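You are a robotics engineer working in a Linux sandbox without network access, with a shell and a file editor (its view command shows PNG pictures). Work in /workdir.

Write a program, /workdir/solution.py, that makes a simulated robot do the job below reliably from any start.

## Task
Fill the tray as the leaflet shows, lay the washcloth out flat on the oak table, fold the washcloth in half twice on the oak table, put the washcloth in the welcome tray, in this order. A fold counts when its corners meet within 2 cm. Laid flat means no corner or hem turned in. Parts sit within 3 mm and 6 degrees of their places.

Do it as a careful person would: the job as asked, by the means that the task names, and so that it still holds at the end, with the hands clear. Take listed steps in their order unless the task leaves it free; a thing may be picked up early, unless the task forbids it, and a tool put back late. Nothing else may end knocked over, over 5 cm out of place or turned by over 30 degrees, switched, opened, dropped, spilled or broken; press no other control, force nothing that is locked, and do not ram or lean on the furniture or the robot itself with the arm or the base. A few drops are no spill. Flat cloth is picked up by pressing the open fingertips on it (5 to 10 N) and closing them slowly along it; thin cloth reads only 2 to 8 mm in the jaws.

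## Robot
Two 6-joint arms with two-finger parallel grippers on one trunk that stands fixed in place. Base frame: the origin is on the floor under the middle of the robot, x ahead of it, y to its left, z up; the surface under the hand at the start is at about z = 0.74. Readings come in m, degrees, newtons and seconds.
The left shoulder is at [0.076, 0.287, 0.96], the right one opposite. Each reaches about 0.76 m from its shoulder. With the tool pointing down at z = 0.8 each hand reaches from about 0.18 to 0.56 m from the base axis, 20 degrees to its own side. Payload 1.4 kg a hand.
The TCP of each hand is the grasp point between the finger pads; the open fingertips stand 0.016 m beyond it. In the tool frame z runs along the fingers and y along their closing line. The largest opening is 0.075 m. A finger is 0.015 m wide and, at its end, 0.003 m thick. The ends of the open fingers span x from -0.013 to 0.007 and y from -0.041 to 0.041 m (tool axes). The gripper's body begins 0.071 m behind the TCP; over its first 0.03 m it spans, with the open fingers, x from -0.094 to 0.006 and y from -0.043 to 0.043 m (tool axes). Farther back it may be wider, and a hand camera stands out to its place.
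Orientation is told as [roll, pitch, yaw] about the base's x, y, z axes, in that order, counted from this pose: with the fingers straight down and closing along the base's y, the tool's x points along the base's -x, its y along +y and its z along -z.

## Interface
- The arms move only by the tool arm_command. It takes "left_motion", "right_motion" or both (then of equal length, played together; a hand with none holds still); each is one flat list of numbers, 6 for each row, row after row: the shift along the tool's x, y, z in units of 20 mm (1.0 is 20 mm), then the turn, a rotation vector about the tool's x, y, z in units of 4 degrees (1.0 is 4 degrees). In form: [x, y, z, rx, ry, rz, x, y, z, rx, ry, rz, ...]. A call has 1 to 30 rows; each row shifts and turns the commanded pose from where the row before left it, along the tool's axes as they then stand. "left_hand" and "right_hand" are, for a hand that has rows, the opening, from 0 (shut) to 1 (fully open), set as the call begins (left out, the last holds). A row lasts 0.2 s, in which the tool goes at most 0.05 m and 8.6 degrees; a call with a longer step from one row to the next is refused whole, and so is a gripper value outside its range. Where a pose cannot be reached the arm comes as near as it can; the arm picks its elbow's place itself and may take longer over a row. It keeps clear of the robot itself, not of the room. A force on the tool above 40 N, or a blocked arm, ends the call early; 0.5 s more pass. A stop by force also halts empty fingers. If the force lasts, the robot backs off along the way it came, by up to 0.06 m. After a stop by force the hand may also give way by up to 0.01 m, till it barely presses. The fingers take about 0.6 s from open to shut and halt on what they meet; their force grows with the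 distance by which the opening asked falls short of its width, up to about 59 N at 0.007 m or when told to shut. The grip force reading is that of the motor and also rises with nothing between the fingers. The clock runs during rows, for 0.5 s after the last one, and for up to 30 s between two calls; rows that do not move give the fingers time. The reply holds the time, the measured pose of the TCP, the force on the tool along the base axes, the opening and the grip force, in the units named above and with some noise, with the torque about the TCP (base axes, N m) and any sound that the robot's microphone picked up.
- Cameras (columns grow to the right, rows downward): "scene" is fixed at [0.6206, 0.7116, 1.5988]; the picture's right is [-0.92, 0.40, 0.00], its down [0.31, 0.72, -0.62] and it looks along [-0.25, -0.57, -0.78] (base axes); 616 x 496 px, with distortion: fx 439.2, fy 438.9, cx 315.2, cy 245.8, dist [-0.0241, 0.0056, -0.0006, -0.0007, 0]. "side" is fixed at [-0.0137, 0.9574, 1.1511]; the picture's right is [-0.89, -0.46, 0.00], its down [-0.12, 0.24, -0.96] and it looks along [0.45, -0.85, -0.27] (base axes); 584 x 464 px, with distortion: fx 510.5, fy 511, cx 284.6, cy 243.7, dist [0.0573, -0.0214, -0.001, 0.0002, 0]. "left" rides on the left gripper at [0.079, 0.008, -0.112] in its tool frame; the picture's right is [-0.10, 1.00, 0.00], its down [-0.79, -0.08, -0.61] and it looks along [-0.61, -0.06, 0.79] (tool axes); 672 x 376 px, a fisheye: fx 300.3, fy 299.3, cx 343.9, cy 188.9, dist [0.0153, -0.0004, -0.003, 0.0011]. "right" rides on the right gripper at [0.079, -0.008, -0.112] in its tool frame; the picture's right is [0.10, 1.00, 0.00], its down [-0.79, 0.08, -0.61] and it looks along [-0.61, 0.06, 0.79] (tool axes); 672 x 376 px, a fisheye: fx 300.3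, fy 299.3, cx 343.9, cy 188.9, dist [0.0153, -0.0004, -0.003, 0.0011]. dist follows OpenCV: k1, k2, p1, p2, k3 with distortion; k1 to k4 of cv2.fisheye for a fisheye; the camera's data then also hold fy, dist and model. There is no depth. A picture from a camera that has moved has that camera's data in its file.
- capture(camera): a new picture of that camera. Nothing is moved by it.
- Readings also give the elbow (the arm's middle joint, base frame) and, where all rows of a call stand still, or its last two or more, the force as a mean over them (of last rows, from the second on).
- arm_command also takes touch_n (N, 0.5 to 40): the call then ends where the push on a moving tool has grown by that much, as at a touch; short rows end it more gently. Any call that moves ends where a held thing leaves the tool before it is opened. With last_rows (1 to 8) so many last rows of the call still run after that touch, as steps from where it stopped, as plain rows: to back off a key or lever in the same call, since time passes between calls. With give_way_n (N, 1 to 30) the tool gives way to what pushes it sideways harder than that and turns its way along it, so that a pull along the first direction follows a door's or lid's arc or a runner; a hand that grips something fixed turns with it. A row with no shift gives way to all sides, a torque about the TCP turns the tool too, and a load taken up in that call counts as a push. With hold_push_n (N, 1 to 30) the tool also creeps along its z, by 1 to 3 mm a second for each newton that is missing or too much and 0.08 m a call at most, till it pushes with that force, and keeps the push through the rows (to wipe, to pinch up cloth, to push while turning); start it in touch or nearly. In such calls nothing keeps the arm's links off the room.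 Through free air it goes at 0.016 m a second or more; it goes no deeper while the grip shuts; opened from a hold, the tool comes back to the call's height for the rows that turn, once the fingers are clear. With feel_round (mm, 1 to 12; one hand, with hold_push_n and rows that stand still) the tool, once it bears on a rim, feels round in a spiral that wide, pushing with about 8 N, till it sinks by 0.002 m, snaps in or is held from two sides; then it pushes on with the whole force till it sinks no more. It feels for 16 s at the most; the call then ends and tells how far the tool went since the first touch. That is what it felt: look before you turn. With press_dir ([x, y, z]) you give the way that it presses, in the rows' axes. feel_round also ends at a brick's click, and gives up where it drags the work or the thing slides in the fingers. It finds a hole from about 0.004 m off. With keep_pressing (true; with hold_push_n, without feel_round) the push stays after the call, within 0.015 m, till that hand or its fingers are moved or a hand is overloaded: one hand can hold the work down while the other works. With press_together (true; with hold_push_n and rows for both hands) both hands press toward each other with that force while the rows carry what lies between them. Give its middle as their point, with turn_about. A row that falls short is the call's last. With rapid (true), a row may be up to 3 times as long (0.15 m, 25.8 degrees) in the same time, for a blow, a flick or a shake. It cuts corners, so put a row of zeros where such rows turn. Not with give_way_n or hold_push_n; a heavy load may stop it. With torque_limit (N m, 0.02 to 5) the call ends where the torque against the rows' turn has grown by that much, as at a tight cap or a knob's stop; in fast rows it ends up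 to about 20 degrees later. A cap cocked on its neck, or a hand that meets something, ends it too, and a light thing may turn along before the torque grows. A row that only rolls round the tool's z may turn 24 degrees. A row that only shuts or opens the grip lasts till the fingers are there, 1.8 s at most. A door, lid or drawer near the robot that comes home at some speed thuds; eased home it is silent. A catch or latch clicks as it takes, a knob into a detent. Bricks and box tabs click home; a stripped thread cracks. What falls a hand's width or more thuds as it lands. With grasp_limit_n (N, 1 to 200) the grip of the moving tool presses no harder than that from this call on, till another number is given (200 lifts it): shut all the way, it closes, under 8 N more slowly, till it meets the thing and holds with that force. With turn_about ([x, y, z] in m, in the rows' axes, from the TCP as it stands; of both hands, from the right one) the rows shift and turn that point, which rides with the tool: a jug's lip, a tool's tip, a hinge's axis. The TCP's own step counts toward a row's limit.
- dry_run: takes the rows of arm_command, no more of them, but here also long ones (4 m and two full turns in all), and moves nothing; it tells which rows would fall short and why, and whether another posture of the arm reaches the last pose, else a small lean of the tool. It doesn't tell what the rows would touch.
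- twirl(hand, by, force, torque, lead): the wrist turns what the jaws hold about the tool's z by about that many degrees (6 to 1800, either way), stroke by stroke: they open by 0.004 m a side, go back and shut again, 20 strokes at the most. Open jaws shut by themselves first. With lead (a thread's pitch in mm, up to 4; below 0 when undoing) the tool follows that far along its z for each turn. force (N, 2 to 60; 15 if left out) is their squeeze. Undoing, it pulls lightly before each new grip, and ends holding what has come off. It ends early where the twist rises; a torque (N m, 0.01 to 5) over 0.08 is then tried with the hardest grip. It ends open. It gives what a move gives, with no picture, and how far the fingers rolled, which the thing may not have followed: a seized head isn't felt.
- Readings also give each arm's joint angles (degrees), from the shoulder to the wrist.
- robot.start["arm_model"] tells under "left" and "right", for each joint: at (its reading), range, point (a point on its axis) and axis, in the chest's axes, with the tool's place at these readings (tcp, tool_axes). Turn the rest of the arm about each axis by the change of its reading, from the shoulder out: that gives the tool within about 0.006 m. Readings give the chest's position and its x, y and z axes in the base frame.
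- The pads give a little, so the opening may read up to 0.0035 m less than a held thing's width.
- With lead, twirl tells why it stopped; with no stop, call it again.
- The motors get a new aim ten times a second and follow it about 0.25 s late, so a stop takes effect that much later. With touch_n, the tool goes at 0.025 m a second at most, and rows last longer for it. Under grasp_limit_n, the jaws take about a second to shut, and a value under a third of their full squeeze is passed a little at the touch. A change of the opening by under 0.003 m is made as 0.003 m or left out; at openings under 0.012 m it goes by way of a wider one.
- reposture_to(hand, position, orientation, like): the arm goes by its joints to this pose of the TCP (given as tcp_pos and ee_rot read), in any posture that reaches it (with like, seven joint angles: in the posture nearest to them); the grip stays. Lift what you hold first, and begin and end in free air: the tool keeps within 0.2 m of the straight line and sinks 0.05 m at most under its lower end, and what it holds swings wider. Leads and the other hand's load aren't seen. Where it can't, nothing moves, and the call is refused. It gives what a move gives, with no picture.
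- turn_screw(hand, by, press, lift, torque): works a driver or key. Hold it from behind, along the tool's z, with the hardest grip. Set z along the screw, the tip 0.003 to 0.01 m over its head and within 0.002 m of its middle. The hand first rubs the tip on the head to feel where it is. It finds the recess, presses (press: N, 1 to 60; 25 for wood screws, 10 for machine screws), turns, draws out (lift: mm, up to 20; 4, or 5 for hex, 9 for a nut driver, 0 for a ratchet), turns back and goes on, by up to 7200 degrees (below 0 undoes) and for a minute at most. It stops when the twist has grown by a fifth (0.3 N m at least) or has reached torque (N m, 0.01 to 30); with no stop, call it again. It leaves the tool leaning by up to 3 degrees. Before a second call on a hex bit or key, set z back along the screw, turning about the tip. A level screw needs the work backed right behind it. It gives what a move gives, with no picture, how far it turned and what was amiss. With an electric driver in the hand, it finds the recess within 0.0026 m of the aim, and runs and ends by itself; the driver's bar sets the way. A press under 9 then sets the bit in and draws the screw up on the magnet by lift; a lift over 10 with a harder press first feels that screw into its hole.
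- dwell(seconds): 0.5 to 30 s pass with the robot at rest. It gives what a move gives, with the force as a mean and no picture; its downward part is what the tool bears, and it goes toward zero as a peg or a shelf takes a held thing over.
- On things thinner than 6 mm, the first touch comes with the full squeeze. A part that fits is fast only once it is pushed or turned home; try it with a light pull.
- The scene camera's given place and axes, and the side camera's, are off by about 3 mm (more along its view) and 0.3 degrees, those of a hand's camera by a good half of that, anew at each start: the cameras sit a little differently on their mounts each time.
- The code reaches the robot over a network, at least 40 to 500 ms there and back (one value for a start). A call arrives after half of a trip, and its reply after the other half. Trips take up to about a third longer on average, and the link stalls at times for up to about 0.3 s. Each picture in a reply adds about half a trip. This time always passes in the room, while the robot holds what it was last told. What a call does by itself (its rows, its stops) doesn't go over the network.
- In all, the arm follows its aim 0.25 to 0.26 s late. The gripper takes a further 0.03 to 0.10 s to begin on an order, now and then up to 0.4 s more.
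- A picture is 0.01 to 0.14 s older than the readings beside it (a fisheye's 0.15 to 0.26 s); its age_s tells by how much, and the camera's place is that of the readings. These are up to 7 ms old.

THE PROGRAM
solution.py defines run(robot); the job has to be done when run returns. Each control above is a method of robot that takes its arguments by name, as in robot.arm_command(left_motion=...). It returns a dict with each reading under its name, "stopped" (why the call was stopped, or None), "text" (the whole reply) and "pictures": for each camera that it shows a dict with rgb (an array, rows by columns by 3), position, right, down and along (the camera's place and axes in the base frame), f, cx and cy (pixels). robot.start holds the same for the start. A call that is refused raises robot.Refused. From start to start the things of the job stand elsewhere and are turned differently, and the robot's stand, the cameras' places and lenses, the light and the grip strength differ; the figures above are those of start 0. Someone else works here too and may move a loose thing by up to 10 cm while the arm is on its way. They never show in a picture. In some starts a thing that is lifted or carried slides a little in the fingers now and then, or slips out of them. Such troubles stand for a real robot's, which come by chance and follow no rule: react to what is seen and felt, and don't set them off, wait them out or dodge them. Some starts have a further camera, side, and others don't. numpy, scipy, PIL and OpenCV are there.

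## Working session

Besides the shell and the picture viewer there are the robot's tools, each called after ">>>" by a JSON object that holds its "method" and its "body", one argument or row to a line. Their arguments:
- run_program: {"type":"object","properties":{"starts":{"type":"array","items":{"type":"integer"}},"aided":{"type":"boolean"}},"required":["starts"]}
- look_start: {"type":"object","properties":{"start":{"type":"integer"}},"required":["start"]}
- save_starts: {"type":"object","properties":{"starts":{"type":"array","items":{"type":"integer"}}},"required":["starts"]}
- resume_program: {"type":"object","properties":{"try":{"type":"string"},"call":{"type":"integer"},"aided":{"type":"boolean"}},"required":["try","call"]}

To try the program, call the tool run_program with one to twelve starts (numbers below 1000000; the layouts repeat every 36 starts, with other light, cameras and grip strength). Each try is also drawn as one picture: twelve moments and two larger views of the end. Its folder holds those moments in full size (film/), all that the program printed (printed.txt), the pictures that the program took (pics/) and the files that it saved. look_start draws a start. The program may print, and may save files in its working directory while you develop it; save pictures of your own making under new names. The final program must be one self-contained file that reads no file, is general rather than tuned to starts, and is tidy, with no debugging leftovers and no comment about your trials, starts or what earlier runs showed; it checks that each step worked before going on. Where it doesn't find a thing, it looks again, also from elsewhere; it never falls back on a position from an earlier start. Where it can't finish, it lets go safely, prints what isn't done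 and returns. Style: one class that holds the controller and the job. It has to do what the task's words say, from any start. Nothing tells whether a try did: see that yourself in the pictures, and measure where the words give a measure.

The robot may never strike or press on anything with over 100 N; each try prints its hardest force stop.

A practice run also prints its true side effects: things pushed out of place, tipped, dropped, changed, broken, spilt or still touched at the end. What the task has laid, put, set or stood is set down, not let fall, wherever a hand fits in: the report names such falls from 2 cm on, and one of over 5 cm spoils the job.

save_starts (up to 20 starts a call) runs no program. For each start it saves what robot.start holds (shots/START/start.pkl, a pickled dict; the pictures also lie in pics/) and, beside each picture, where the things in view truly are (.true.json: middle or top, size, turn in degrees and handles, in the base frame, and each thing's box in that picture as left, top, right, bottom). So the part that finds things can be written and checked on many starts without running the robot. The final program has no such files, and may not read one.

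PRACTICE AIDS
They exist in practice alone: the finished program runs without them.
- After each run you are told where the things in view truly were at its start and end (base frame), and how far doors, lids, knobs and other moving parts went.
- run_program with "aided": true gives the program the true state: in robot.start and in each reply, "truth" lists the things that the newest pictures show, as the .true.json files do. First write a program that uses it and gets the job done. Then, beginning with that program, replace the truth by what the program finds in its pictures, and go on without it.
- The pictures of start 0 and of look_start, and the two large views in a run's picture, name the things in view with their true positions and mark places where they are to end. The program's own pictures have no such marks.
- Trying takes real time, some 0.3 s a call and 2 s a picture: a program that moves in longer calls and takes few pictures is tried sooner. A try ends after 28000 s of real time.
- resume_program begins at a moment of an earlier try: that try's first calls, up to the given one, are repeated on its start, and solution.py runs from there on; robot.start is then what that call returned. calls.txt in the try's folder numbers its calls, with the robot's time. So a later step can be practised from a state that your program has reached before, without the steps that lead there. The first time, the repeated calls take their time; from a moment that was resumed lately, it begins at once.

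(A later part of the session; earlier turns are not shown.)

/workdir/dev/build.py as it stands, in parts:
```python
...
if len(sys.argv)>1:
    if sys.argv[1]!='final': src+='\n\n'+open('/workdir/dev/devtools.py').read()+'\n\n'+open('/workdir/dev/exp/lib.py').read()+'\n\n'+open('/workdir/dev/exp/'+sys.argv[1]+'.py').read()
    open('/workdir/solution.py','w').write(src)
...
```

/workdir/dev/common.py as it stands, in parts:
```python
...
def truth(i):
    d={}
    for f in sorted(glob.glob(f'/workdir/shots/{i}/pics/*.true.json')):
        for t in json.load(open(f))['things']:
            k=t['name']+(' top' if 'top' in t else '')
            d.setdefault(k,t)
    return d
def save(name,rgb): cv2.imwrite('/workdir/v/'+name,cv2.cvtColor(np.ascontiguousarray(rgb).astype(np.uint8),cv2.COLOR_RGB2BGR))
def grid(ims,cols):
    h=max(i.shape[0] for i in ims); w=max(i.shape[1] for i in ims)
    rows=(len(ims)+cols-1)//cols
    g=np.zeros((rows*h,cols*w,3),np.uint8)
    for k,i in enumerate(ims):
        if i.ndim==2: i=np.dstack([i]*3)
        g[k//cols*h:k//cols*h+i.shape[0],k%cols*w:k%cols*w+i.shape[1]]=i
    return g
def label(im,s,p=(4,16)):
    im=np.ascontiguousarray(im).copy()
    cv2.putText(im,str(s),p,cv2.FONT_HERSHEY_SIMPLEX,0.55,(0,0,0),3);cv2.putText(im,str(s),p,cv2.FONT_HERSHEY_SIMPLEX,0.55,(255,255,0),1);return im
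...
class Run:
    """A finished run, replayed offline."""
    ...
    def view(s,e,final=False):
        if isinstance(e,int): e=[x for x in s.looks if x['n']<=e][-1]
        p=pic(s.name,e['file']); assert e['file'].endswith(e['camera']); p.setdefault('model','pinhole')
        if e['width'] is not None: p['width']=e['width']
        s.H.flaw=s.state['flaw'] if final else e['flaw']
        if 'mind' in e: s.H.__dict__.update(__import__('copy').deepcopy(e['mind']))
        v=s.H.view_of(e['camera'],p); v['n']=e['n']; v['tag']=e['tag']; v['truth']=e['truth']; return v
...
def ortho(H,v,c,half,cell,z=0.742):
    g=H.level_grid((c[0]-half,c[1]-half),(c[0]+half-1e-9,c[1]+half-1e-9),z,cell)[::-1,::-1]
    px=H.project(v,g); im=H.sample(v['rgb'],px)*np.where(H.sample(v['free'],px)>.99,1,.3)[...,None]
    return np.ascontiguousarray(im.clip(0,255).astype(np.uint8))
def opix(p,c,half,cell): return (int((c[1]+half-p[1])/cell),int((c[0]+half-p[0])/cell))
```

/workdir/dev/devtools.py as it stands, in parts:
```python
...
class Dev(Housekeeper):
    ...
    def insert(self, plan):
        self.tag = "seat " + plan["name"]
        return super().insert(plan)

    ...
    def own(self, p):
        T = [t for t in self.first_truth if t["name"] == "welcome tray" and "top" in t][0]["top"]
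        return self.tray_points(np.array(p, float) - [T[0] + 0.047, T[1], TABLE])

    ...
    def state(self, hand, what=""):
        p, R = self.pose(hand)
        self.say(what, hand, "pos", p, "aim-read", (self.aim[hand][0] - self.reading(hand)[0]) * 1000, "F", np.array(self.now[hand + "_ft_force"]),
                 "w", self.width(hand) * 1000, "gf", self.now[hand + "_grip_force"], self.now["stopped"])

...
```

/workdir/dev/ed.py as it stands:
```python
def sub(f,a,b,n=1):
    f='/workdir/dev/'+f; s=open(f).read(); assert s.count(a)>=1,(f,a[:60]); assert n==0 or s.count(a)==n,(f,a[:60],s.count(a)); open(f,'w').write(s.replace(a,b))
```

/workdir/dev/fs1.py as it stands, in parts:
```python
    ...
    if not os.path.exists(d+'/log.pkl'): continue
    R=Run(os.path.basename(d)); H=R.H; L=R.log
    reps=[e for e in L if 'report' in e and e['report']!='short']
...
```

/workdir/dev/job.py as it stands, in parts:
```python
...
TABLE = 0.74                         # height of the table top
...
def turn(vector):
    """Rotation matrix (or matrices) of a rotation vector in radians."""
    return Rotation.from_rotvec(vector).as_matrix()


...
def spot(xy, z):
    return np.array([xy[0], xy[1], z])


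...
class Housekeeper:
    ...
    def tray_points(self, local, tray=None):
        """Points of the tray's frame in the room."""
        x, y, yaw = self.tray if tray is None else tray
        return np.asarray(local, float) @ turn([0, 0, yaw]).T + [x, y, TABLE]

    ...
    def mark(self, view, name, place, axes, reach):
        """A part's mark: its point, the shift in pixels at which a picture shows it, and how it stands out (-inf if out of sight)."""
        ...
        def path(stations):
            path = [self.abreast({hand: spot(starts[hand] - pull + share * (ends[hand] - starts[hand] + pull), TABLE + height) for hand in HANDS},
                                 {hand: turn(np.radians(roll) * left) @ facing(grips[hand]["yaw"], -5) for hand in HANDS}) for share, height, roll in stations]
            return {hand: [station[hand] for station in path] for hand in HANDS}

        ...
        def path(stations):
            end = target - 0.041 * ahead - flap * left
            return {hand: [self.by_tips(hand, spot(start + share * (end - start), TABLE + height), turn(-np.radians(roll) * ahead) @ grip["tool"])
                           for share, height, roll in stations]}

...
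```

```bash
cd /workdir/dev; cat t79.py; python3 t79.py 049_start0 484 494 left; python3 t79.py 049_start0 559 566 left;  python3 t79.py 049_start0 716 723 left; sed -n 150,183p ../runs/049_start0/notes.txt | cut -c1-200
```

```text
import sys
from common import *
import job as jb
R=Run(sys.argv[1]); H=R.H
h=sys.argv[4] if len(sys.argv)>4 else 'right'
for e in R.log:
    if int(sys.argv[2])<=e['n']<=int(sys.argv[3]) and 'pose' in e and e['kind']=='arm_command':
        if h+'_motion' not in e['args']: continue
        r=e['reply']; H.now=r; q=H.joints(h); qa=H.solve(h,*e['aim'][h])
        print(e['n'],'p',(e['pose'][h][0]*1000).round(1),'q',np.degrees(q).round(1),'aim-q',np.degrees(qa-q).round(2),'F',np.array(r[h+'_ft_force']).round(0),len(e['args'][h+'_motion'])//6,r['stopped'] or '')
484 p [373.4 125.  997.3] q [ 44.7  19.8  83.   69.2 121.6 -20.2] aim-q [ 0.24 -0.02  1.17 -1.84  0.4   0.24] F [-1.  2. -1.] 15 
487 p [248.6 259.  878. ] q [ 19.7 -11.3 137.   52.   85.7 -69.5] aim-q [ 0.28  0.82  1.33 -2.98 -0.48  0.09] F [ 2. -2.  1.] 7 
491 p [253.6 255.9 777.9] q [ 20.3   6.1 149.5  21.5  85.8 -69. ] aim-q [ 1.03  1.98  0.47 -2.79 -0.5   0.99] F [-0.  1.  1.] 6 
492 p [243.7 255.5 761.2] q [ 20.6   9.9 151.2  17.7  84.7 -68.9] aim-q [ 0.78  2.38  0.28 -2.99 -0.59  0.93] F [-1.  0.  0.] 4 
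493 p [243.3 255.6 761. ] q [ 20.4  10.  151.2  17.7  84.4 -69. ] aim-q [ 0.99  2.3   0.3  -3.05 -0.33  1.06] F [-1.  0.  0.] 2 
494 p [251.5 254.2 780.1] q [ 20.6   5.6 149.2  22.7  85.3 -68.9] aim-q [ 0.74  1.49  0.45 -2.71 -0.02  0.83] F [-0. -0. -0.] 4 
559 p [242.5 257.4 873.4] q [ 16.6 -13.9 139.6  51.3  80.6 -75.6] aim-q [ 0.29 -0.16  1.2  -1.99 -0.44  0.48] F [-1. -0. -0.] 9 
563 p [244.6 248.7 777.2] q [ 19.2   3.2 152.3  20.5  80.8 -73.1] aim-q [ 0.72  1.91  0.6  -3.01 -0.45  1.02] F [0. 1. 1.] 6 
564 p [234.9 251.6 759.9] q [ 19.    7.4 154.2  16.3  80.3 -73.2] aim-q [ 0.98  1.97  0.42 -2.7  -0.45  1.25] F [-0.  1.  1.] 4 
565 p [234.9 251.2 759.8] q [ 19.2   7.5 154.2  16.2  80.4 -73. ] aim-q [ 0.75  1.89  0.47 -2.65 -0.56  1.02] F [ 0. -0.  1.] 2 
566 p [242.3 249.7 779.7] q [ 19.1   2.2 152.5  21.5  80.7 -73.1] aim-q [ 0.81  1.85  0.12 -2.66 -0.39  1.04] F [-1.  0.  1.] 4 
716 p [237.9 202.7 876.4] q [ 39.6   5.9 124.9  57.5  95.6 -34.1] aim-q [-0.01  0.42  1.04 -2.6  -0.39  0.06] F [1. 0. 1.] 9 
720 p [236.7 219.  776.1] q [ 36.9  18.6 138.1  30.5  95.5 -36.6] aim-q [ 0.28  1.58 -0.2  -1.65  0.02  0.14] F [-0. -1.  1.] 6 
721 p [237.5 215.  757.8] q [ 36.9  21.9 139.2  25.   94.6 -36.6] aim-q [ 0.25  1.88 -0.4  -2.23 -0.99  0.22] F [-1.  1.  2.] 4 
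722 p [239.5 214.9 758. ] q [ 36.9  22.  138.9  25.   94.8 -36.9] aim-q [ 0.32  1.81 -0.19 -2.17 -1.25  0.5 ] F [1. 1. 4.] 2 
723 p [237.5 219.4 777. ] q [ 36.7  18.4 138.1  30.6  95.6 -36.9] aim-q [ 0.41  1.   -0.41 -0.69 -0.02  0.38] F [ 1. -1. -1.] 4 
[372 t=632]    miss [-1.2443 -0.4401  0.4191]
[373 t=634]    miss [0.6497 0.5665 0.5028]
[374 t=636]    miss [1.753  2.2246 0.3355]
[375 t=637]    miss [ 0.2009 -1.4315 -0.866 ]
[376 t=639]    true [ 0.  3. 14.  1.] -> [ 3.  4. 10.  1.]
[377 t=639] insert soap 0 at [2.3911 1.3474 0.6251] 0.5271 0.9618
[378 t=642]    true [ 3.  4. 10.  1.] -> [-5.  3. 12.  2.]
[379 t=642]   load 1 [ 0.5 -0.  -0.8] [-0.  0.  0.] w 31.2 
[382 t=645]   load 1 [ 1.8 -0.1  1. ] [ 0.  -0.3 -0.1] w 31.2 
[385 t=650]   load 2 [-3.1 -0.2  5. ] [ 0.2 -3.9 -0.4] w 31.2 
[386 t=653]    miss [-2.3856  0.5188  4.1596]
[387 t=655]    miss [-0.4319  0.6471  1.8974]
[388 t=657]    true [ 0.  1. 12.  1.] -> [ 1. -0.  1.  2.]
[389 t=657] insert soap 1 at [-1.2769 -4.2064 -4.106 ] 10.37 0.9401
[389 t=657] left 0.0005192
[406 t=685] inspect flower 0.9617 [0.2155 0.3577 0.0653] 0.3457
[410 t=694]   track block True [0.6 0.1 0. ] err [-2.7  3.1 -0. ]
[415 t=702] seen inf open 0.38 area 0.36 [[405, 245, 3], [424, 142, 3], [430, -6, 14], [272, 201, 3]]
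[415 t=702] hems 2.1/99.0 3.5/3.7 5.5/3.9 5.6/3.2 6.8/99.0 7.4/99.0
[415 t=702] nudge [ 0.059  -0.0183  0.    ]
[422 t=721] pinched [3.6]
[431 t=742] seen inf open 0.45 area 0.4333 [[403, 245, 3], [458, 143, 3], [492, -28, 3], [267, 140, 3]]
[431 t=742] hems 2.1/1.7 3.8/4.1 4.5/2.4 6.5/4.4 7.9/99.0 8.2/99.0
[431 t=742] spread -1 [248. 127.  -6. -45.] [482. -22. 134.  45.]
[435 t=754] tip again True [1.4186 0.1779 2.    ]
[435 t=754] tip again True [-1.3664 -3.5469  2.    ]
[439 t=763] pinched [3.2, 4.0]
[443 t=772] taut 0.2628
[454 t=802] seen 0.03158 open 0.91 area 0.8937 [[548, 275, 6], [540, -23, 3], [258, -4, 13], [268, 274, 5]]
[463 t=821] smooth True
[470 t=838] seen 0.01786 open 0.97 area 0.9399 [[548, 273, 6], [539, -24, 3], [244, -13, 3], [261, 277, 4]]
[479 t=856] smooth True
[486 t=876] seen 0.007284 open 1 area 0.9805 [[561, 270, 6], [553, -28, 3], [254, -16, 3], [263, 280, 3]]
[494 t=896] pinched [0.0, 4.4]
```

```bash
cd /workdir/dev; sed -n 1,400p src/g_parts.py | grep -n "def " ; grep -n "def refind_tray" -A32 src/g_parts.py; grep -n "def fill_tray" -A45 src/g_parts.py; grep -n "def check_tray" -A30 src/g_parts.py
```

```text
4:    def note(self, name, place, axes):
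10:    def middle(self, name):
14:    def surroundings(self):
20:    def survey(self):
31:    def search(self, name):
53:    def track(self, view, name, reach=12):
64:    def track_tray(self, view, pivot, search=0.0):
77:    def refind_tray(self):
93:    def seat(self, name):
99:    def grasps(self, name, final):
151:    def retreat(tools):
155:    def strain(self, hand, places, tools, opening, skip):
169:    def plan(self, name, targets, hands=HANDS, final=False):
193:    def turned(name, axes):
199:    def plan_to_seat(self, name):
204:    def plan_to_bay(self, name):
228:    def clear_pose(self, hand, place, axes, way=UP, below=0.0):
238:    def take(self, plan):
246:        def grasp():
283:    def squeeze(self, name, place, tool):
294:    def load_pose(self, place, tool):
298:    def hang(self):
302:    def fit_load(self, views):
307:        def fit(drop, shift, swing, slide, reaches):
318:    def check_load(self, *views):
328:    def tool_for(self, place, axes, tool):
337:    def carry(self, hand, place, tool):
344:    def release(self, opening=0.0):
359:    def rise(self, hand):
365:    def withdraw(self, hands=HANDS):
377:    def set_down(self, plan):
388:    def mouth(self, view, name):
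397:    def line_up(self, helped):
77:    def refind_tray(self):
78-        """Look at the whole tray, which may have been moved."""
79-        views = []
80-        for _ in range(4):
81-            view = self.observe(HANDS, self.patch(self.tray, 0.17), 0.36, 15, views)
82-            if view is not None:
83-                views.append(view)
84-                if self.track_tray(view, np.zeros(3), 2):
85-                    return
86-                known, rough = self.tray, self.spot_tray(view)
87-                self.tray = known if rough is None else rough
88-                if self.track_tray(view, np.zeros(3), 4):
89-                    return
90-                self.tray = known
91-        raise RuntimeError("the tray cannot be made out")
92-
93-    def seat(self, name):
94-        """The pose that a part is to have in the tray."""
95-        return self.tray_points(PARTS[name]["seat"]), turn([0, 0, self.tray[2] + np.pi / 2])
96-
97-    # ------------------------------------------------------------------ planning grasps
98-
99-    def grasps(self, name, final):
100-        """Tool places and axes with which a part can be taken as it rests, its widths, the openings, and costs.
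101-
102-        A flower is held by its head for the vase and by its stem to be laid elsewhere. Skewed jaws turn a part as they shut.
103-        A way from which the camera has failed to see the part costs more.
104-        """
105-        part, place, axes = PARTS[name], self.things[name]["place"], self.things[name]["axes"]
106-        along, pitches = axes[:, 2], np.arange(-55, 46, 5)
107-        point, clear, options = place + (part["grip"] if along[2] > -0.9 else 0.011) * along, 0.003, []
108-        if part["square"]:
109-            points = place + part["mesh"].reshape(-1, 3) @ axes.T
636:    def fill_tray(self):
637-        """Seat all parts in the leaflet's order, having first fetched those that would be hard to take later."""
638-        self.survey()
639-        for k in range(len(ORDER) - 1, 0, -1):
640-            self.fill(ORDER[k], ORDER[:k])
641-        for name in ORDER:
642-            self.fill(name)
643-        self.check_tray()
625:    def check_tray(self):
626-        """See that the parts sit in the tray, and seat again those that do not; the flower tells for the vase too."""
627-        self.refind_tray()
628-        view = self.observe(HANDS, self.patch(self.tray_points([0.1, 0, 0]), (0.04, 0.09), TABLE + 0.05), 0.25, 35)
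629-        view = view and self.fit_to_tray(view, 2)
630-        for name in ORDER:
631-            if name != "vase":
632-                self.seated.remove(name)
633-                self.inspect_seat(name, view)
634-                self.fill(name)
635-
636-    def fill_tray(self):
637-        """Seat all parts in the leaflet's order, having first fetched those that would be hard to take later."""
638-        self.survey()
639-        for k in range(len(ORDER) - 1, 0, -1):
640-            self.fill(ORDER[k], ORDER[:k])
641-        for name in ORDER:
642-            self.fill(name)
643-        self.check_tray()
```

```bash
cd /workdir/dev; cat >> common.py <<'EOF'
def fix_corners(R):
    """recompute the reports' corners with the tray's pose as it then was"""
    import job as jb
    tray=None
    for e in R.log:
        T=e.get('truth') or {}
        if 'welcome tray' in T: tray=T['welcome tray']
        if 'report' in e and 'washcloth' in T and tray is not None and e.get('tray') is not None:
            e['corners']=R.H.tray_points((np.array(T['washcloth']['own_corners'])-jb.spot(tray['centre'],.74))@jb.turn([0,0,np.radians(tray['yaw']+90)]),e['tray'])
EOF
sed -i 's/H=R.H; L=R.log$/H=R.H; L=R.log; fix_corners(R)/' fs1.py fs2.py
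python3 - <<'EOF'
import sys; sys.path.insert(0,'/workdir/dev')
from ed import sub
sub('/workdir/dev/devtools.py','''        T = [t for t in self.first_truth if t["name"] == "welcome tray" and "top" in t][0]["top"]
        return self.tray_points(np.array(p, float) - [T[0] + 0.047, T[1], TABLE])''','''        t = self.spy.truth["welcome tray"]
        return self.tray_points((np.array(p, float) - spot(t["centre"], TABLE)) @ turn([0, 0, np.radians(t["yaw"] + 90)]))''')
EOF
python3 fs1.py 042,049; python3 fs2.py 042,049; ls ../runs | grep -E "^04[0-3]"| tr '\n' ' '
```

```text
       pinch tip-corner | held corner-tip w | found-true | over tip-bottom z roll | over corner-tip | final corner-tip | bottom moved | miss
l  10  16 -23 -2 |  -4  19  0 5.3 |   0   3 | -33 -11 17  12 |  -4  16 -5 |  32  15 |   0   1 |  -2   3 19
l  20  14 -20  0 |   3  17 -2 4.8 |  -5   4 | -36  -6 11  15 |   3  13  3 |  35  12 |   0   0 |  -0   6 10
l  27  15 -19  2 |  -1  14 -3 3.1 |  -1   0 | -31  -7 14  18 |  -3  13 -2 |  25  10 |  -1   0 |  -5   3  7
l   3  21 -19 -0 | -16  15 -1 5.0 |   6   0 | -26 -10 15  16 | -18  12 -7 |  23  15 |   1  -0 |  -4   5 18
l  30 138  19 -2 | -120 -22 -0 5.1 | 115   1 |  76  -4 13   6 | -119  11 -0 | -82  10 |   0   0 |  -6   6 12
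l  30 145  17 -5 | -120 -19  1 3.7 | 121  -5 |  90 -13 11   9 | -120  18  3 | -91  17 |   0   0 |  -1   4 16
l  32  17 -21 -1 |   0  19 -2 4.8 |  -2   1 | -35  -8  6  15 |  -3  19 -1 |  29  16 |   0   0 |  -7   8 14
l   4  15 -16 -3 |  -4  15  1 4.9 |   5   1 | -25 -10 10  19 |  -4  15  1 |  26  15 |   0   0 |   1   5 13
l   6  14 -15 -3 |  -2  15  0 3.6 |  -0   2 | -28  -8 17  17 |  -1  14 -0 |  29  16 |   0   0 |   1   8 13
l   0  16 -17 -1 |  -7  17 -0 3.6 |   2   4 | -29  -9 20  16 |  -7  12 -5 |  35  10 |   0   0 |   6   1 16
l   1  10 -27 -8 |   4  25  1 4.8 |  -8  -9 | -41 -13  3  14 |   5  21  0 |  38  18 |   1  -1 |  -4   6 15
l  11  35 -23 -3 | -37  10 -9 2.4 |   9  -9 | -12 -25 16  15 | -40  13  2 |  35  26 |   0   0 |  23   1  0
l  12  17 -14 -2 |  -5  10  1 3.4 |   2   2 | -25  -8 13  17 |  -6  11 -3 |  22   9 |  -1  -0 |  -2   1 10
l  13  22 -16 -3 |  -9  16  1 4.9 |   6   2 | -29  -8  8  16 |  -9  13 -4 |  25  11 |   1  -0 |  -5   2 19
l  14  16 -23 -1 |  -1  22 -2 3.6 |  -1  -7 | -34 -16 13  14 |  -1  25 -2 |  32  25 |  -0   1 |  -2   8 13
l  15  14 -19 -1 |  -4  17  2 4.9 |  -1  -0 | -33 -11 14  16 |  -4  21 -1 |  33  17 |   1  -1 |  -1   7 13
l  16  17 -26 -2 |  -7  24 -4 4.4 |  -1  -5 | -36 -13 11  17 |  -9  21 -3 |  32  23 |  -1  -1 |  -3  10  9
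l   2   5 -26 -5 |  -2  23  6 4.7 |  -5   1 | -42 -18 11  16 |  -1  20  3 |  39  24 |   2  -0 |  -4   7 13
l   7  21 -23 -2 |  -9  21 -1 5.1 |   5  -1 | -24 -16 14  17 | -11  17 -3 |  23  19 |  -1  -0 |  -0   3 17
l   9   8 -35 -1 |  -9  27 -7 4.3 |  -7   0 | -43 -17 19  16 |  -8  16 -10 |  42  28 |   0   0 |  -0  11  7
mean  29 -17 | -17  14 |  12  -1 | -20 -12 | -18  16 |  19  17 |   0  -0 |  -1   5
sd  38  13 |  35  12 |  36   4 |  35   5 |  35   4 |  36   6 |   1   1 |   6   3
r  10  12  15 -0 |   0  -8  3 2.3 |  -1  -3 | -21  27 18   5 |   0  -6  3 |  21 -18 |  -1   0 |   2   9  6
r  20  14  17 -1 |   2 -18 -1 3.5 |  -5  -2 | -34  24 15  -1 |   1 -17 -3 |  31 -17 |   0   0 |  -3   7 17
r  27  19  19  3 |  -3 -18 -5 3.7 |  -0  -2 | -26  24 20  -6 |  -3 -16 -7 |  33 -10 |  -0  -1 |   7  15 15
r   3  23  18  2 |  -3 -18 -3 5.1 |   4  -3 | -30  23 14  10 |  -4 -17  2 |  35 -18 |  -0  -1 |   5   7  9
r  30  86  67 -1 | -71 -67 -1 4.8 |  65   6 |  38  38 13  10 | -70 -32 -1 | -39 -32 |   0   0 |  -1   6 13
r  30  90  62 -3 | -72 -62 -1 4.9 |  69   1 |  37  31  4   5 | -72 -25 -2 | -38 -25 |   1  -0 |  -2   5  7
r  32  15  19 -6 |  -5 -17 -6 5.0 |   5   3 | -31  24 12   0 | -11 -17 -4 |  31 -17 |   0   0 |   0   7 16
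r   4  15  21 -2 |  -3 -20  1 5.1 |  -1  -1 | -37  25 18 -10 |  -3 -21 -3 |  48 -19 |   0   0 |  11   7 13
r   6  14  18 -1 |   0 -15 -3 4.6 |  -2  -3 | -35  23 12  -0 |  -2 -15 -2 |  45 -14 |   0   0 |  11   8 14
r   0  16  23 -3 |  -6 -23  1 4.4 |  -1   3 | -36  31 10  -5 |  -6 -24  1 |  28 -27 |  -4  -1 |  -4   5  8
r   1  16  12 -3 |  -8 -13 -0 5.6 |   3  -4 | -29  13 15  13 |  -7 -14 -1 |  34 -14 |   0   0 |   5  -1 12
r  11  19  20 -2 |  -4 -20 -2 4.9 |   6  -7 | -29  22  8   5 |  -4 -12 -2 |  42 -14 |   1  -1 |  12   9  8
r  12  22  26 -3 |  -6 -24  1 4.8 |   8  -1 | -29  26 11   1 |  -5 -19 -4 |  28 -19 |  -1  -1 |  -1   8 14
r  13  24  20  2 |  -7 -17 -0 4.9 |   2   1 | -29  26 15  -0 |  -8 -18  3 |  28 -20 |   1   1 |  -2   5 10
r  14  13  10 -6 |   1 -11  1 3.6 |  -2  -8 | -36  14 13 -14 |  -0  -6  1 |  49  -3 |   0   0 |  13  11  6
r  15  17  17 -2 |   1 -15 -1 4.3 |   2  -2 | -31  23 18   9 |  -0 -13 -6 |  37 -13 |   0   0 |   6  10 17
r  16  14  16 -2 |  -0 -15 -1 4.1 |   3  -1 | -28  24 16   0 |   1 -15 -1 |  36  -7 |  -1   0 |   8  17 20
r   2  17  18  0 |   1 -17 -1 4.9 |  -3   2 | -39  31 15   6 |   2 -20  4 |  44 -23 |   0   0 |   5   8  9
r   7  14  21 -0 |  -0 -22 -2 4.5 |   2   1 | -31  26 17  13 |  -2 -19 -5 |  36 -17 |   0   0 |   5   8 18
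r   9  11   9 -1 |   5 -12 -1 2.9 |   2  -3 | -28  29 13   0 |   2 -17  2 |  44 -12 |   0   0 |  16  17 13
mean  24  22 |  -9 -22 |   8  -1 | -24  25 | -10 -17 |  29 -17 |  -0  -0 |   5   8
sd  22  15 |  21  15 |  20   3 |  21   5 |  21   6 |  23   7 |   1   0 |   6   4
   NR-FR | tip-FR(flat) | held FR-tip  NR-tip w | found-FL | over tip-FL roll pitch | final FR-tip NR-tip | FL moved | FR-FL NR-FL NL-FL
 10  -7   6 | -34  26  2 |  30 -13 -10  24  -6 -0 7.6 |  -1  -2 | -39 -27 23 -34  37 |  33  40  24  54 |   1  -0 |  -7  13 , -16  27 ,   0   3
 20  -3   7 | -48  29  1 |  37 -22  4  40 -14 19 7.3 |  -7   8 | -50 -18 17 -44   8 |  51  19  48  34 |   0   0 |   1   1 ,  -2  16 ,   1   5
 27   7  15 | -42  29  1 |  30 -20 -2  44 -17  9 8.7 | -10   4 | -56 -24 21 -43  11 |  39  21  47  29 |   0   0 | -17  -2 ,  -9   5 ,  -5   4
  3   5   7 | -27  27  1 |  11 -26  0  25 -14 11 6.2 |   6   2 | -34 -20 20 -35  32 |  29  21  28  35 |   0   0 |  -5   1 ,  -5  15 ,   0   7
 30  -1   6 |  30  45 -1 | -32 -52 -8 -41 -35  5 4.1 | 104   7 |  62  -3 17 -42  18 | -11 -182 -82  30 |  -0   1 |  51 -185 , -20  26 ,  -5   4
 30  -2   5 |  33  33 -3 | -36 -33 -4 -30 -20 12 7.5 | 114  -4 |  68 -20 20 -39  26 | -64  34 -69  44 |  -1   4 |   5  10 ,   0  20 ,   1   3
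 32  -0   7 | -43  22  2 |  33 -23 -4  35 -19 16 8.1 |  -3   0 | -46 -29 17 -44  12 |  45  24  42  38 |  -0   1 |  -1  -6 ,  -4   8 ,  -4   6
  4  11   7 | -36  28 -2 |  26 -16  6  39 -11 24 8.9 |   3   6 | -38 -26 18 -43  12 |  33  25  42  35 |   0   0 |  -5  -1 ,   4   9 ,   3   6
  6  11   8 | -25  31 -4 |  19 -11 -4  31  -8 11 5.6 |   1  -2 | -38 -26 22 -35  30 |  19  26  29  40 |   0   0 | -19  -1 ,  -9  14 ,   1   7
  0  -4   5 | -51  33  1 |  40 -27 -13  40 -23  9 8.4 |   6   4 | -37 -17 25 -43   9 |  57  34  50  48 |   0   0 |  20  16 ,  13  31 ,  10   1
  1   5  -1 | -39  18  1 |  33  -2  5  36  -1 21 7.4 |  11  -7 | -30 -38  8 -38  27 |  47  27  50  43 |   4   3 |  13 -13 ,  16   3 ,  -0  -2
 11  12   9 | -16  20 -3 |  10  -6 -6  32   6 17 5.0 |  29 -12 |  -5 -34 23 -39  26 |   6  31  16  41 |   0   0 |   1  -3 ,  11   7 ,  23   2
 12  -1   8 | -44  27  1 |  31 -24 -8  40  -7 20 6.2 |  -3   1 | -45 -24 20 -45   2 |  46  20  42  29 |   0   0 |   0  -4 ,  -3   5 ,  -2   3
 13  -2   5 | -45  28 -4 |  27 -29 -1  35 -22 17 8.4 |   5   5 | -36 -21 16 -41  18 |  46  19  45  32 |   0   1 |  10  -3 ,   9  10 ,   3   4
 14  13  11 | -39  17  1 |  21 -11 -3  42  -5  3 6.3 |   3  -2 | -37 -26 20 -44   5 |  35  33  43  46 |  -0   1 |  -2   6 ,   6  19 ,   2   8
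 15   6  10 | -28  24  4 |  16 -19 -2  31 -14 14 7.5 |  -5   1 | -42 -29 22 -34  31 |  39  26  42  34 |   0   1 |  -3  -4 ,  -1   4 ,   0   4
 16   9  17 | -34  27  1 |  16 -20 -1  32 -20  2 6.1 |  -5   4 | -43 -23 19 -36  29 |  30  28  39  36 |   0   0 | -13   5 ,  -4  13 ,  -3   9
  2   5   8 | -39  28 -1 |  30 -17  9  40 -10 23 7.7 | -15   3 | -56 -28 14 -32  35 |  43  28  45  37 |   0   0 | -13  -0 , -11   9 ,  -1   6
  7   5   8 | -25  27  1 |  23 -10 -4  26 -16 12 7.4 |   2   1 | -33 -30 20 -37  31 |  22  24  26  38 |   0   0 | -11  -6 ,  -7   8 ,   3   3
  9  16  17 | -34  36  2 |  13 -34 -12  43 -25 -3 6.7 |  -5  11 | -47 -17 26 -39  23 |  42  21  54  31 |   0   0 |  -6   4 ,   7  14 ,   1  11
mean   4   8 | -29  28 |  19 -21 |  28 -14 |  12   2 | -29 -24 |  29  16 |  28  38 |   0   1 |  -0  -9 |  -1  13 |   1   5
sd   6   4 |  22   6 |  20  11 |  22   9 |  34   5 |  33   7 |  26  46 |  36   7 |   1   1 |  15  41 |   9   8 |   6   3
040_start17 041_start21 041_start32 041_start6 042_start10 042_start20 042_start21 042_start27 042_start28 042_start3 042_start30 042_start32 042_start35 042_start4 042_start5 042_start6 043_start20 043_start27 043_start3 043_start35 Traceback (most recent call last):
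  File "<stdin>", line 3, in <module>
  File "/workdir/dev/ed.py", line 2, in sub
    f='/workdir/dev/'+f; s=open(f).read(); assert s.count(a)>=1,(f,a[:60]); assert n==0 or s.count(a)==n,(f,a[:60],s.count(a)); open(f,'w').write(s.replace(a,b))
                           ~~~~^^^
FileNotFoundError: [Errno 2] No such file or directory: '/workdir/dev//workdir/dev/devtools.py'
```

```bash
cd /workdir/dev; sed -n 18,30p src/g_parts.py; sed -n 62,76p src/g_parts.py; python3 - <<'EOF'
s=open('/workdir/dev/common.py').read()
s=s[:s.index('def fix_corners')]+'''def fix_corners(R):
    """recompute the reports' corners with the tray's pose as it was after the calibration"""
    import job as jb
    last=[e for e in R.looks if e['flaw'] is not None and all(np.allclose(e['flaw'][h],R.state['flaw'][h]) for h in e['flaw'])][0]
    tray=[e['truth']['welcome tray'] for e in R.log if e['n']<=last['n'] and 'welcome tray' in (e.get('truth') or {})][-1]
    R.to_own=lambda p:R.H.tray_points((np.array(p)-jb.spot(tray['centre'],.74))@jb.turn([0,0,np.radians(tray['yaw']+90)]),last['tray'])
    for e in R.log:
        T=e.get('truth') or {}
        if 'report' in e and 'washcloth' in T: e['corners']=R.to_own(T['washcloth']['own_corners'])
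'''
open('/workdir/dev/common.py','w').write(s)
EOF
python3 fs1.py 042,049; python3 fs2.py 042,049
```

```text
            (0.17, -0.13, (0.14, 0.09)), (-0.06, -0.16, (0.14, 0.06)))]

    def survey(self):
        """Get the bearings, look round the tray and note all parts that can be made out."""
        views = self.get_bearings()
        self.find_site(views)
        views += [self.observe(HANDS, patch, 0.3, 15) for patch in self.surroundings()]
        views = [view for view in views if view is not None]
        for name in PARTS:
            found = self.find(views, name)
            if found and found[2] > SURE:
                self.note(name, *found[:2])

        return match > FAIR

    def track_tray(self, view, pivot, search=0.0):
        """Correct the tray's pose from a hand's picture, most exactly about a point of it; False if it does not match."""
        fit = self.fit_to_tray(view, search)
        if fit is None:
            return False
        change = view["axes"] @ fit["axes"].T
        found = view["place"] + change @ (self.tray_points(pivot) - fit["place"])
        yaw = self.tray[2] + twist(change)[2]
        self.tray = np.r_[(found - turn([0, 0, yaw]) @ pivot)[:2], yaw]
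        for name in self.seated:
            self.note(name, *self.seat(name))
        return True

       pinch tip-corner | held corner-tip w | found-true | over tip-bottom z roll | over corner-tip | final corner-tip | bottom moved | miss
l  10  17 -23 -2 |  -5  19  0 5.3 |   1   4 | -33 -10 17  12 |  -5  15 -5 |  31  14 |   0   1 |  -2   3 19
l  20  18 -20  0 |  -1  17 -2 4.8 |  -0   3 | -32  -7 11  15 |  -1  14  3 |  31  13 |   0   0 |  -0   6 10
l  27  12 -20  2 |   2  15 -3 3.1 |  -5   2 | -35  -6 14  18 |   1  11 -2 |  29   9 |  -1   0 |  -5   3  7
l   3  15 -20 -0 | -11  17 -1 5.0 |   0   1 | -31  -9 15  16 | -13  11 -7 |  29  14 |   1  -0 |  -4   5 18
l  30  20 -22 -2 |  -1  20 -0 5.1 |  -3   3 | -40  -9 13   6 |  -3  17 -0 |  34  15 |   0   0 |  -6   6 12
l  30  25 -21 -5 |   0  20  1 3.7 |   1   1 | -28 -12 11   9 |  -2  18  3 |  27  16 |   0   0 |  -1   4 16
l  32  17 -21 -1 |  -1  20 -2 4.8 |  -1   1 | -35  -9  6  15 |  -4  19 -1 |  28  17 |   0   0 |  -7   8 14
l   4  13 -17 -3 |  -2  16  1 4.9 |   3   2 | -27  -9 10  19 |  -2  14  1 |  28  14 |   0   0 |   1   5 13
l   6  14 -17 -3 |  -2  16  0 3.6 |  -1   0 | -28  -9 17  17 |  -1  15 -0 |  29  17 |   0   0 |   1   8 13
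l   0  19 -19 -1 | -10  18 -0 3.6 |   5   1 | -26 -12 20  16 | -10  15 -5 |  32  13 |   0   0 |   6   1 16
l   1  15 -18 -8 |  -0  16  1 4.8 |  -4  -5 | -37  -8  3  14 |   1  16  0 |  34  13 |   1  -1 |  -4   6 15
l  11  22 -25 -3 | -24  12 -9 2.4 |  -5  -1 | -25 -18 16  15 | -27   7  2 |  48  19 |   0   0 |  23   1  0
l  12  14 -17 -2 |  -1  12  1 3.4 |  -1   2 | -29  -9 13  17 |  -3  12 -3 |  26  10 |  -1  -0 |  -2   1 10
l  13  23 -15 -3 |  -9  15  1 4.9 |   6   1 | -28  -8  8  16 | -10  13 -4 |  24  11 |   1  -0 |  -5   2 19
l  14  15 -16 -1 |   0  15 -2 3.6 |  -2   3 | -35  -6 13  14 |  -0  16 -2 |  33  15 |  -0   1 |  -2   8 13
l  15  13 -19 -1 |  -3  16  2 4.9 |  -2   1 | -34 -10 14  16 |  -3  20 -1 |  34  16 |   1  -1 |  -1   7 13
l  16  18 -23 -2 |  -7  22 -4 4.4 |  -1  -2 | -36 -11 11  17 |  -9  19 -3 |  32  20 |  -1  -1 |  -3  10  9
l   2  12 -23 -5 |  -9  20  6 4.7 |   2   0 | -34 -18 11  16 |  -9  20  3 |  32  25 |   2  -0 |  -4   7 13
l   7  18 -23 -2 |  -6  21 -1 5.1 |   2  -1 | -27 -15 14  17 |  -8  17 -3 |  26  18 |  -1  -0 |  -0   3 17
l   9  12 -31 -1 | -14  24 -7 4.3 |  -2  -1 | -38 -18 19  16 | -12  16 -10 |  38  29 |   0   0 |  -0  11  7
mean  17 -20 |  -5  18 |  -0   1 | -32 -11 |  -6  15 |  31  16 |   0  -0 |  -1   5
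sd   4   4 |   6   3 |   3   2 |   4   4 |   6   3 |   5   5 |   1   1 |   6   3
r  10  13  16 -0 |  -1  -9  3 2.3 |   0  -2 | -20  28 18   5 |  -1  -6  3 |  20 -19 |  -1   0 |   2   9  6
r  20  17  17 -1 |  -1 -18 -1 3.5 |  -3  -4 | -32  23 15  -1 |  -2 -16 -3 |  28 -16 |   0   0 |  -3   7 17
r  27  19  18  3 |  -3 -17 -5 3.7 |  -0   0 | -26  25 20  -6 |  -3 -17 -7 |  33 -11 |  -0  -1 |   7  15 15
r   3  20  17  2 |  -0 -17 -3 5.1 |   1  -2 | -33  24 14  10 |  -1 -18  2 |  38 -18 |  -0  -1 |   5   7  9
r  30  15  20 -1 |   1 -21 -1 4.8 |   2   1 | -31  28 13  10 |  -1 -22 -1 |  30 -22 |   0   0 |  -1   6 13
r  30  17  19 -3 |   1 -19 -1 4.9 |   4   1 | -33  25  4   5 |  -2 -20 -2 |  32 -20 |   1  -0 |  -2   5  7
r  32  15  18 -6 |  -5 -17 -6 5.0 |   5   3 | -30  24 12   0 | -12 -16 -4 |  30 -17 |   0   0 |   0   7 16
r   4  15  21 -2 |  -3 -20  1 5.1 |  -1   0 | -37  26 18 -10 |  -3 -21 -3 |  48 -19 |   0   0 |  11   7 13
r   6  14  17 -1 |   1 -14 -3 4.6 |  -3  -4 | -35  22 12  -0 |  -2 -14 -2 |  45 -13 |   0   0 |  11   8 14
r   0  17  21 -3 |  -7 -21  1 4.4 |   1   0 | -34  28 10  -5 |  -8 -21  1 |  26 -24 |  -4  -1 |  -4   5  8
r   1  16  21 -3 |  -7 -21 -0 5.6 |   2   1 | -30  18 15  13 |  -6 -20 -1 |  35 -20 |   0   0 |   5  -1 12
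r  11  14  18 -2 |   0 -18 -2 4.9 |   3   0 | -33  28  8   5 |   0 -18 -2 |  46 -20 |   1  -1 |  12   9  8
r  12  20  23 -3 |  -4 -21  1 4.8 |   7  -1 | -31  25 11   1 |  -4 -18 -4 |  29 -18 |  -1  -1 |  -1   8 14
r  13  23  21  2 |  -6 -18 -0 4.9 |   0   1 | -30  26 15  -0 |  -7 -17  3 |  30 -20 |   1   1 |  -2   5 10
r  14  15  17 -6 |  -2 -17  1 3.6 |   1   2 | -33  24 13 -14 |  -3 -16  1 |  46 -12 |   0   0 |  13  11  6
r  15  16  17 -2 |   1 -15 -1 4.3 |   2  -2 | -31  24 18   9 |   0 -14 -6 |  38 -14 |   0   0 |   6  10 17
r  16  15  19 -2 |  -0 -18 -1 4.1 |   3   2 | -28  27 16   0 |   0 -17 -1 |  35 -10 |  -1   0 |   8  17 20
r   2  22  20  0 |  -3 -19 -1 4.9 |   1   1 | -34  31 15   6 |  -3 -20  4 |  39 -23 |   0   0 |   5   8  9
r   7  11  21 -0 |   2 -22 -2 4.5 |  -1   2 | -34  26 17  13 |   1 -19 -5 |  39 -18 |   0   0 |   5   8 18
r   9  12  12 -1 |   4 -15 -1 2.9 |   3  -4 | -26  28 13   0 |   1 -17  2 |  43 -12 |   0   0 |  16  17 13
mean  16  19 |  -2 -18 |   1  -0 | -31  25 |  -3 -17 |  36 -17 |  -0  -0 |   5   8
sd   3   2 |   3   3 |   2   2 |   4   3 |   3   3 |   7   4 |   1   0 |   6   4
   NR-FR | tip-FR(flat) | held FR-tip  NR-tip w | found-FL | over tip-FL roll pitch | final FR-tip NR-tip | FL moved | FR-FL NR-FL NL-FL
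 10  -7   6 | -33  27  2 |  29 -13 -10  23  -7 -0 7.6 |  -0  -1 | -39 -26 23 -34  37 |  32  40  23  53 |   1  -0 |  -7  13 , -16  27 ,   0   3
 20  -3   7 | -45  28  1 |  34 -21  4  38 -13 19 7.3 |  -3   6 | -46 -19 17 -44   8 |  47  20  44  35 |   0   0 |   1   1 ,  -2  16 ,   1   5
 27   7  15 | -42  30  1 |  30 -22 -2  44 -18  9 8.7 | -13   6 | -59 -22 21 -43  11 |  42  20  50  27 |   0   0 | -17  -2 ,  -9   5 ,  -5   4
  3   5   7 | -30  28  1 |  14 -27  0  28 -15 11 6.2 |   0   3 | -39 -19 20 -35  32 |  34  21  34  35 |   0   0 |  -5   1 ,  -5  15 ,   0   7
 30  -1   6 | -39  30 -1 |  36 -38 -8  27 -21  5 4.1 | -11   3 | -51 -14 17 -42  18 | 102 -170  31  41 |  -0   1 |  51 -185 , -20  26 ,  -5   4
 30  -2   5 | -38  26 -3 |  34 -26 -4  40 -13 12 7.5 |  -3   0 | -45 -24 20 -39  26 |  49  38  44  48 |  -1   4 |   5  10 ,   0  20 ,   1   3
 32  -0   7 | -42  22  2 |  32 -22 -4  34 -18 16 8.1 |  -2  -0 | -45 -29 17 -44  12 |  44  24  41  38 |  -0   1 |  -1  -6 ,  -4   8 ,  -4   6
  4  11   7 | -36  28 -2 |  26 -17  6  40 -12 24 8.9 |   1   7 | -39 -25 18 -43  12 |  34  25  44  34 |   0   0 |  -5  -1 ,   4   9 ,   3   6
  6  11   8 | -25  30 -4 |  19 -10 -4  31  -6 11 5.6 |   1  -4 | -38 -28 22 -35  30 |  19  27  29  41 |   0   0 | -19  -1 ,  -9  14 ,   1   7
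  0  -4   5 | -49  30  1 |  39 -24 -13  38 -20  9 8.4 |   9   1 | -34 -20 25 -43   9 |  53  37  47  51 |   0   0 |  20  16 ,  13  31 ,  10   1
  1   5  -1 | -40  23  1 |  34  -7  5  37  -7 21 7.4 |  15  -3 | -26 -33  8 -38  27 |  43  22  46  38 |   4   3 |  13 -13 ,  16   3 ,  -0  -2
 11  12   9 | -20  26 -3 |  14 -13 -6  36  -1 17 5.0 |  16  -4 | -18 -27 23 -39  26 |  19  24  29  34 |   0   0 |   1  -3 ,  11   7 ,  23   2
 12  -1   8 | -45  26  1 |  33 -23 -8  41  -6 20 6.2 |  -7   0 | -49 -25 20 -45   2 |  49  21  45  30 |   0   0 |   0  -4 ,  -3   5 ,  -2   3
 13  -2   5 | -46  28 -4 |  28 -29 -1  36 -22 17 8.4 |   6   5 | -36 -21 16 -41  18 |  46  19  45  32 |   0   1 |  10  -3 ,   9  10 ,   3   4
 14  13  11 | -37  27  1 |  19 -20 -3  40 -15  3 6.3 |   2   8 | -38 -17 20 -44   5 |  36  24  44  37 |  -0   1 |  -2   6 ,   6  19 ,   2   8
 15   6  10 | -28  25  4 |  16 -20 -2  31 -15 14 7.5 |  -5   2 | -43 -28 22 -34  31 |  40  25  42  33 |   0   1 |  -3  -4 ,  -1   4 ,   0   4
 16   9  17 | -34  30  1 |  16 -22 -1  32 -23  2 6.1 |  -5   7 | -43 -20 19 -36  29 |  30  26  39  33 |   0   0 | -13   5 ,  -4  13 ,  -3   9
  2   5   8 | -35  28 -1 |  25 -17  9  35  -9 23 7.7 |  -7   3 | -48 -28 14 -32  35 |  35  28  38  37 |   0   0 | -13  -0 , -11   9 ,  -1   6
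  7   5   8 | -28  28  1 |  25 -11 -4  28 -17 12 7.4 |  -1   2 | -36 -30 20 -37  31 |  25  24  29  38 |   0   0 | -11  -6 ,  -7   8 ,   3   3
  9  16  17 | -33  36  2 |  12 -34 -12  42 -24 -3 6.7 |  -0  10 | -43 -17 26 -39  23 |  37  22  49  31 |   0   0 |  -6   4 ,   7  14 ,   1  11
mean   4   8 | -36  28 |  26 -21 |  35 -14 |  -0   3 | -41 -24 |  41  16 |  40  37 |   0   1 |  -0  -9 |  -1  13 |   1   5
sd   6   4 |   7   3 |   8   8 |   6   6 |   7   4 |   9   5 |  17  43 |   8   7 |   1   1 |  15  41 |   9   8 |   6   3
```

```bash
cd /workdir/dev; cat > t90.py <<'EOF'
import sys
from common import *
import job as jb
ims=[]
for name in sys.argv[1:]:
    R=Run(name); H=R.H; fix_corners(R)
    for e in R.looks:
        if 'peek' in e:
            v=R.view(e); T=e['truth'].get('washcloth')
            im=v['rgb'].copy()
            if T: im=mark(H,v,R.to_own(T['own_corners']),(255,0,0),im)
            ims.append(label(im,f"{name} {e['n']} {e['peek']}"))
save('a.png',grid(ims,2))
EOF
python3 t90.py 049_start0 049_start1 049_start16 049_start7
```

```text
(no output)
```

View /workdir/v/a.png

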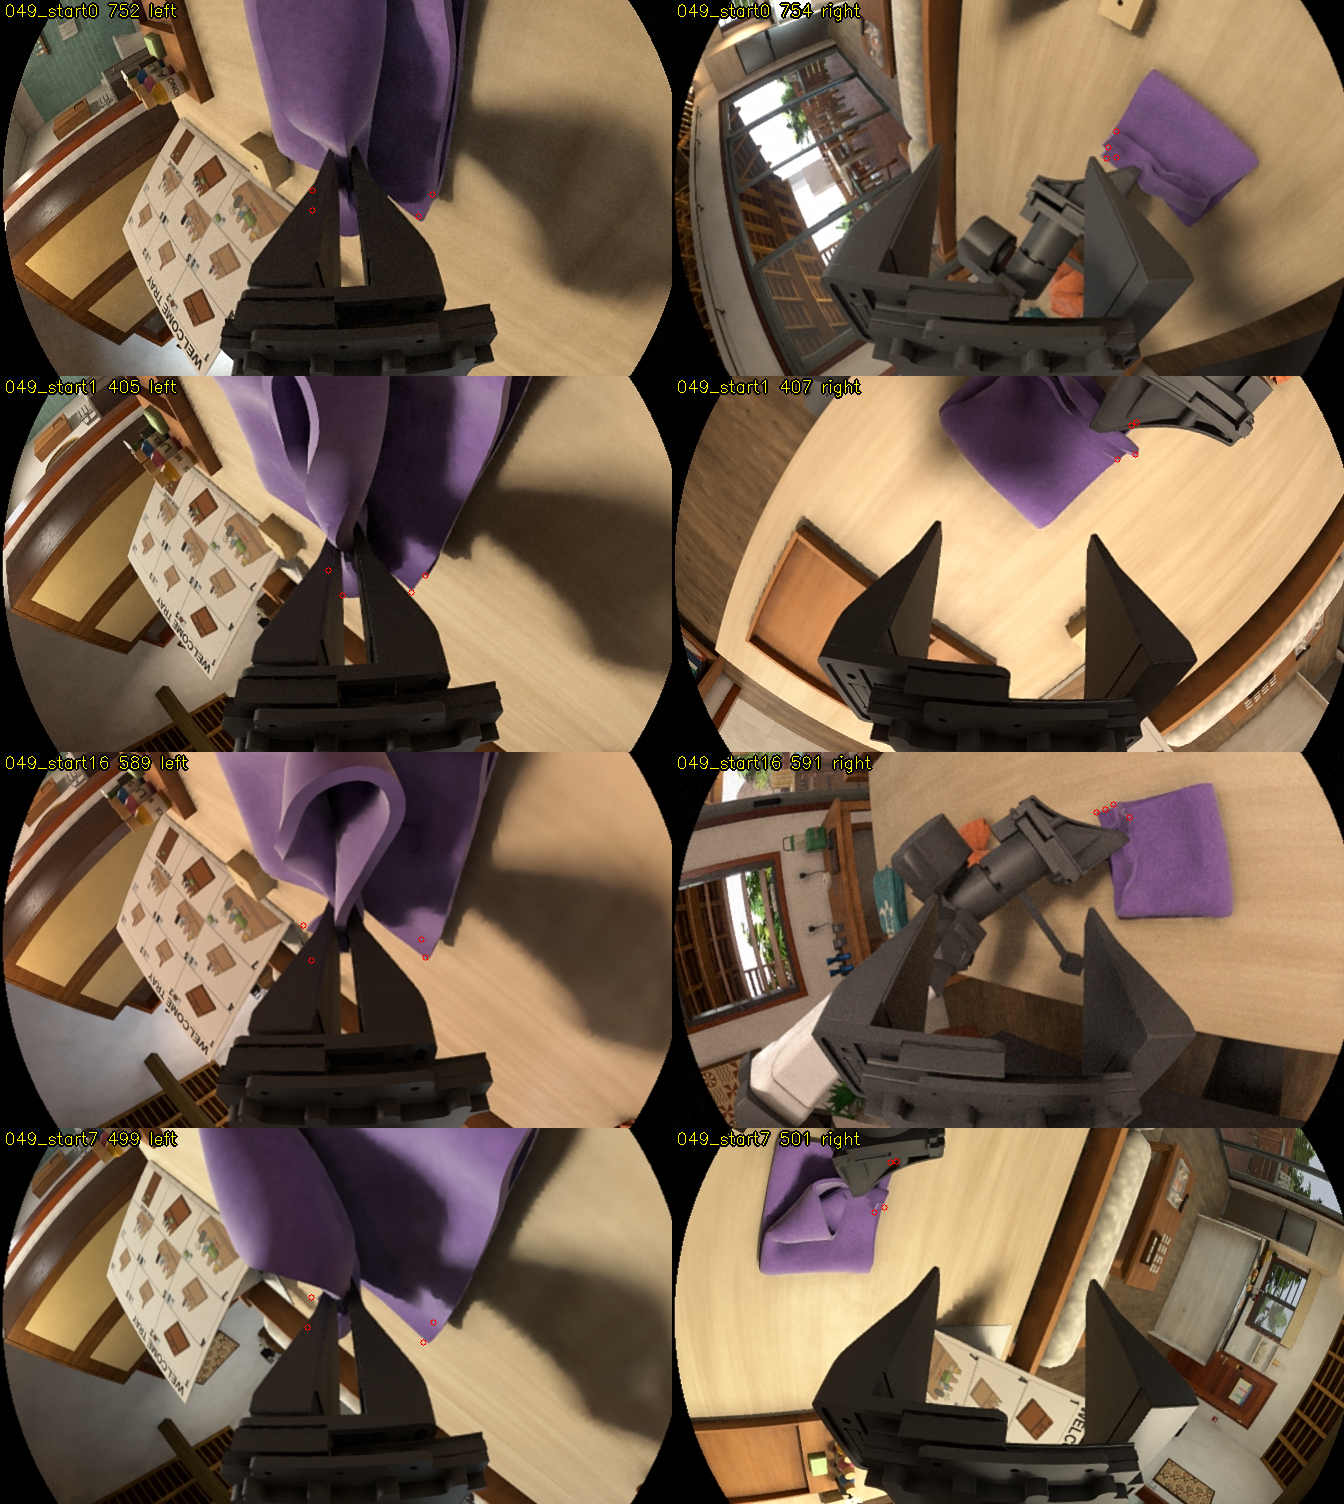

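```bash
cd /workdir/dev; cat > t91.py <<'EOF'
import sys
from common import *
import job as jb
ims=[]
for name in sys.argv[1:]:
    R=Run(name); H=R.H; fix_corners(R)
    pk=[e for e in R.looks if e.get('peek')=='right']
    if not pk: continue
    pk=pk[-1]
    f1=[e for e in R.log if e.get('report')=='fold1' and e['n']<pk['n']][-1]
    f2=[e for e in R.log if e.get('report')=='fold2' and e['n']>pk['n']][0]
    bf=[e for e in R.log if e.get('report')=='before' and e['n']>pk['n']][0]
    c=f2['outline'].mean(0)
    for n,C in ((f1['cloth_views'][-1],f1['corners']),(pk['n'],None),(f2['cloth_views'][-1],f2['corners']),(bf['cloth_views'][-1],bf['corners'])):
        v=R.view(n); im=ortho(H,v,c,.12,.00075,.752)
        for p in (f2['outline'][::3]): cv2.circle(im,opix(p,c,.12,.00075),1,(255,255,0),-1)
        for p in ([] if C is None else C): cv2.circle(im,opix(p,c,.12,.00075),3,(255,0,0),1)
        cv2.circle(im,opix(v['place'],c,.12,.00075),6,(0,255,0),2)
        ims.append(label(im,f"{name[4:]} {n} {((v['place']-c)*1000).round()}"))
save('a.png',grid(ims,4))
EOF
python3 t91.py 049_start0 049_start1 049_start16 049_start7
```

```text
(no output)
```

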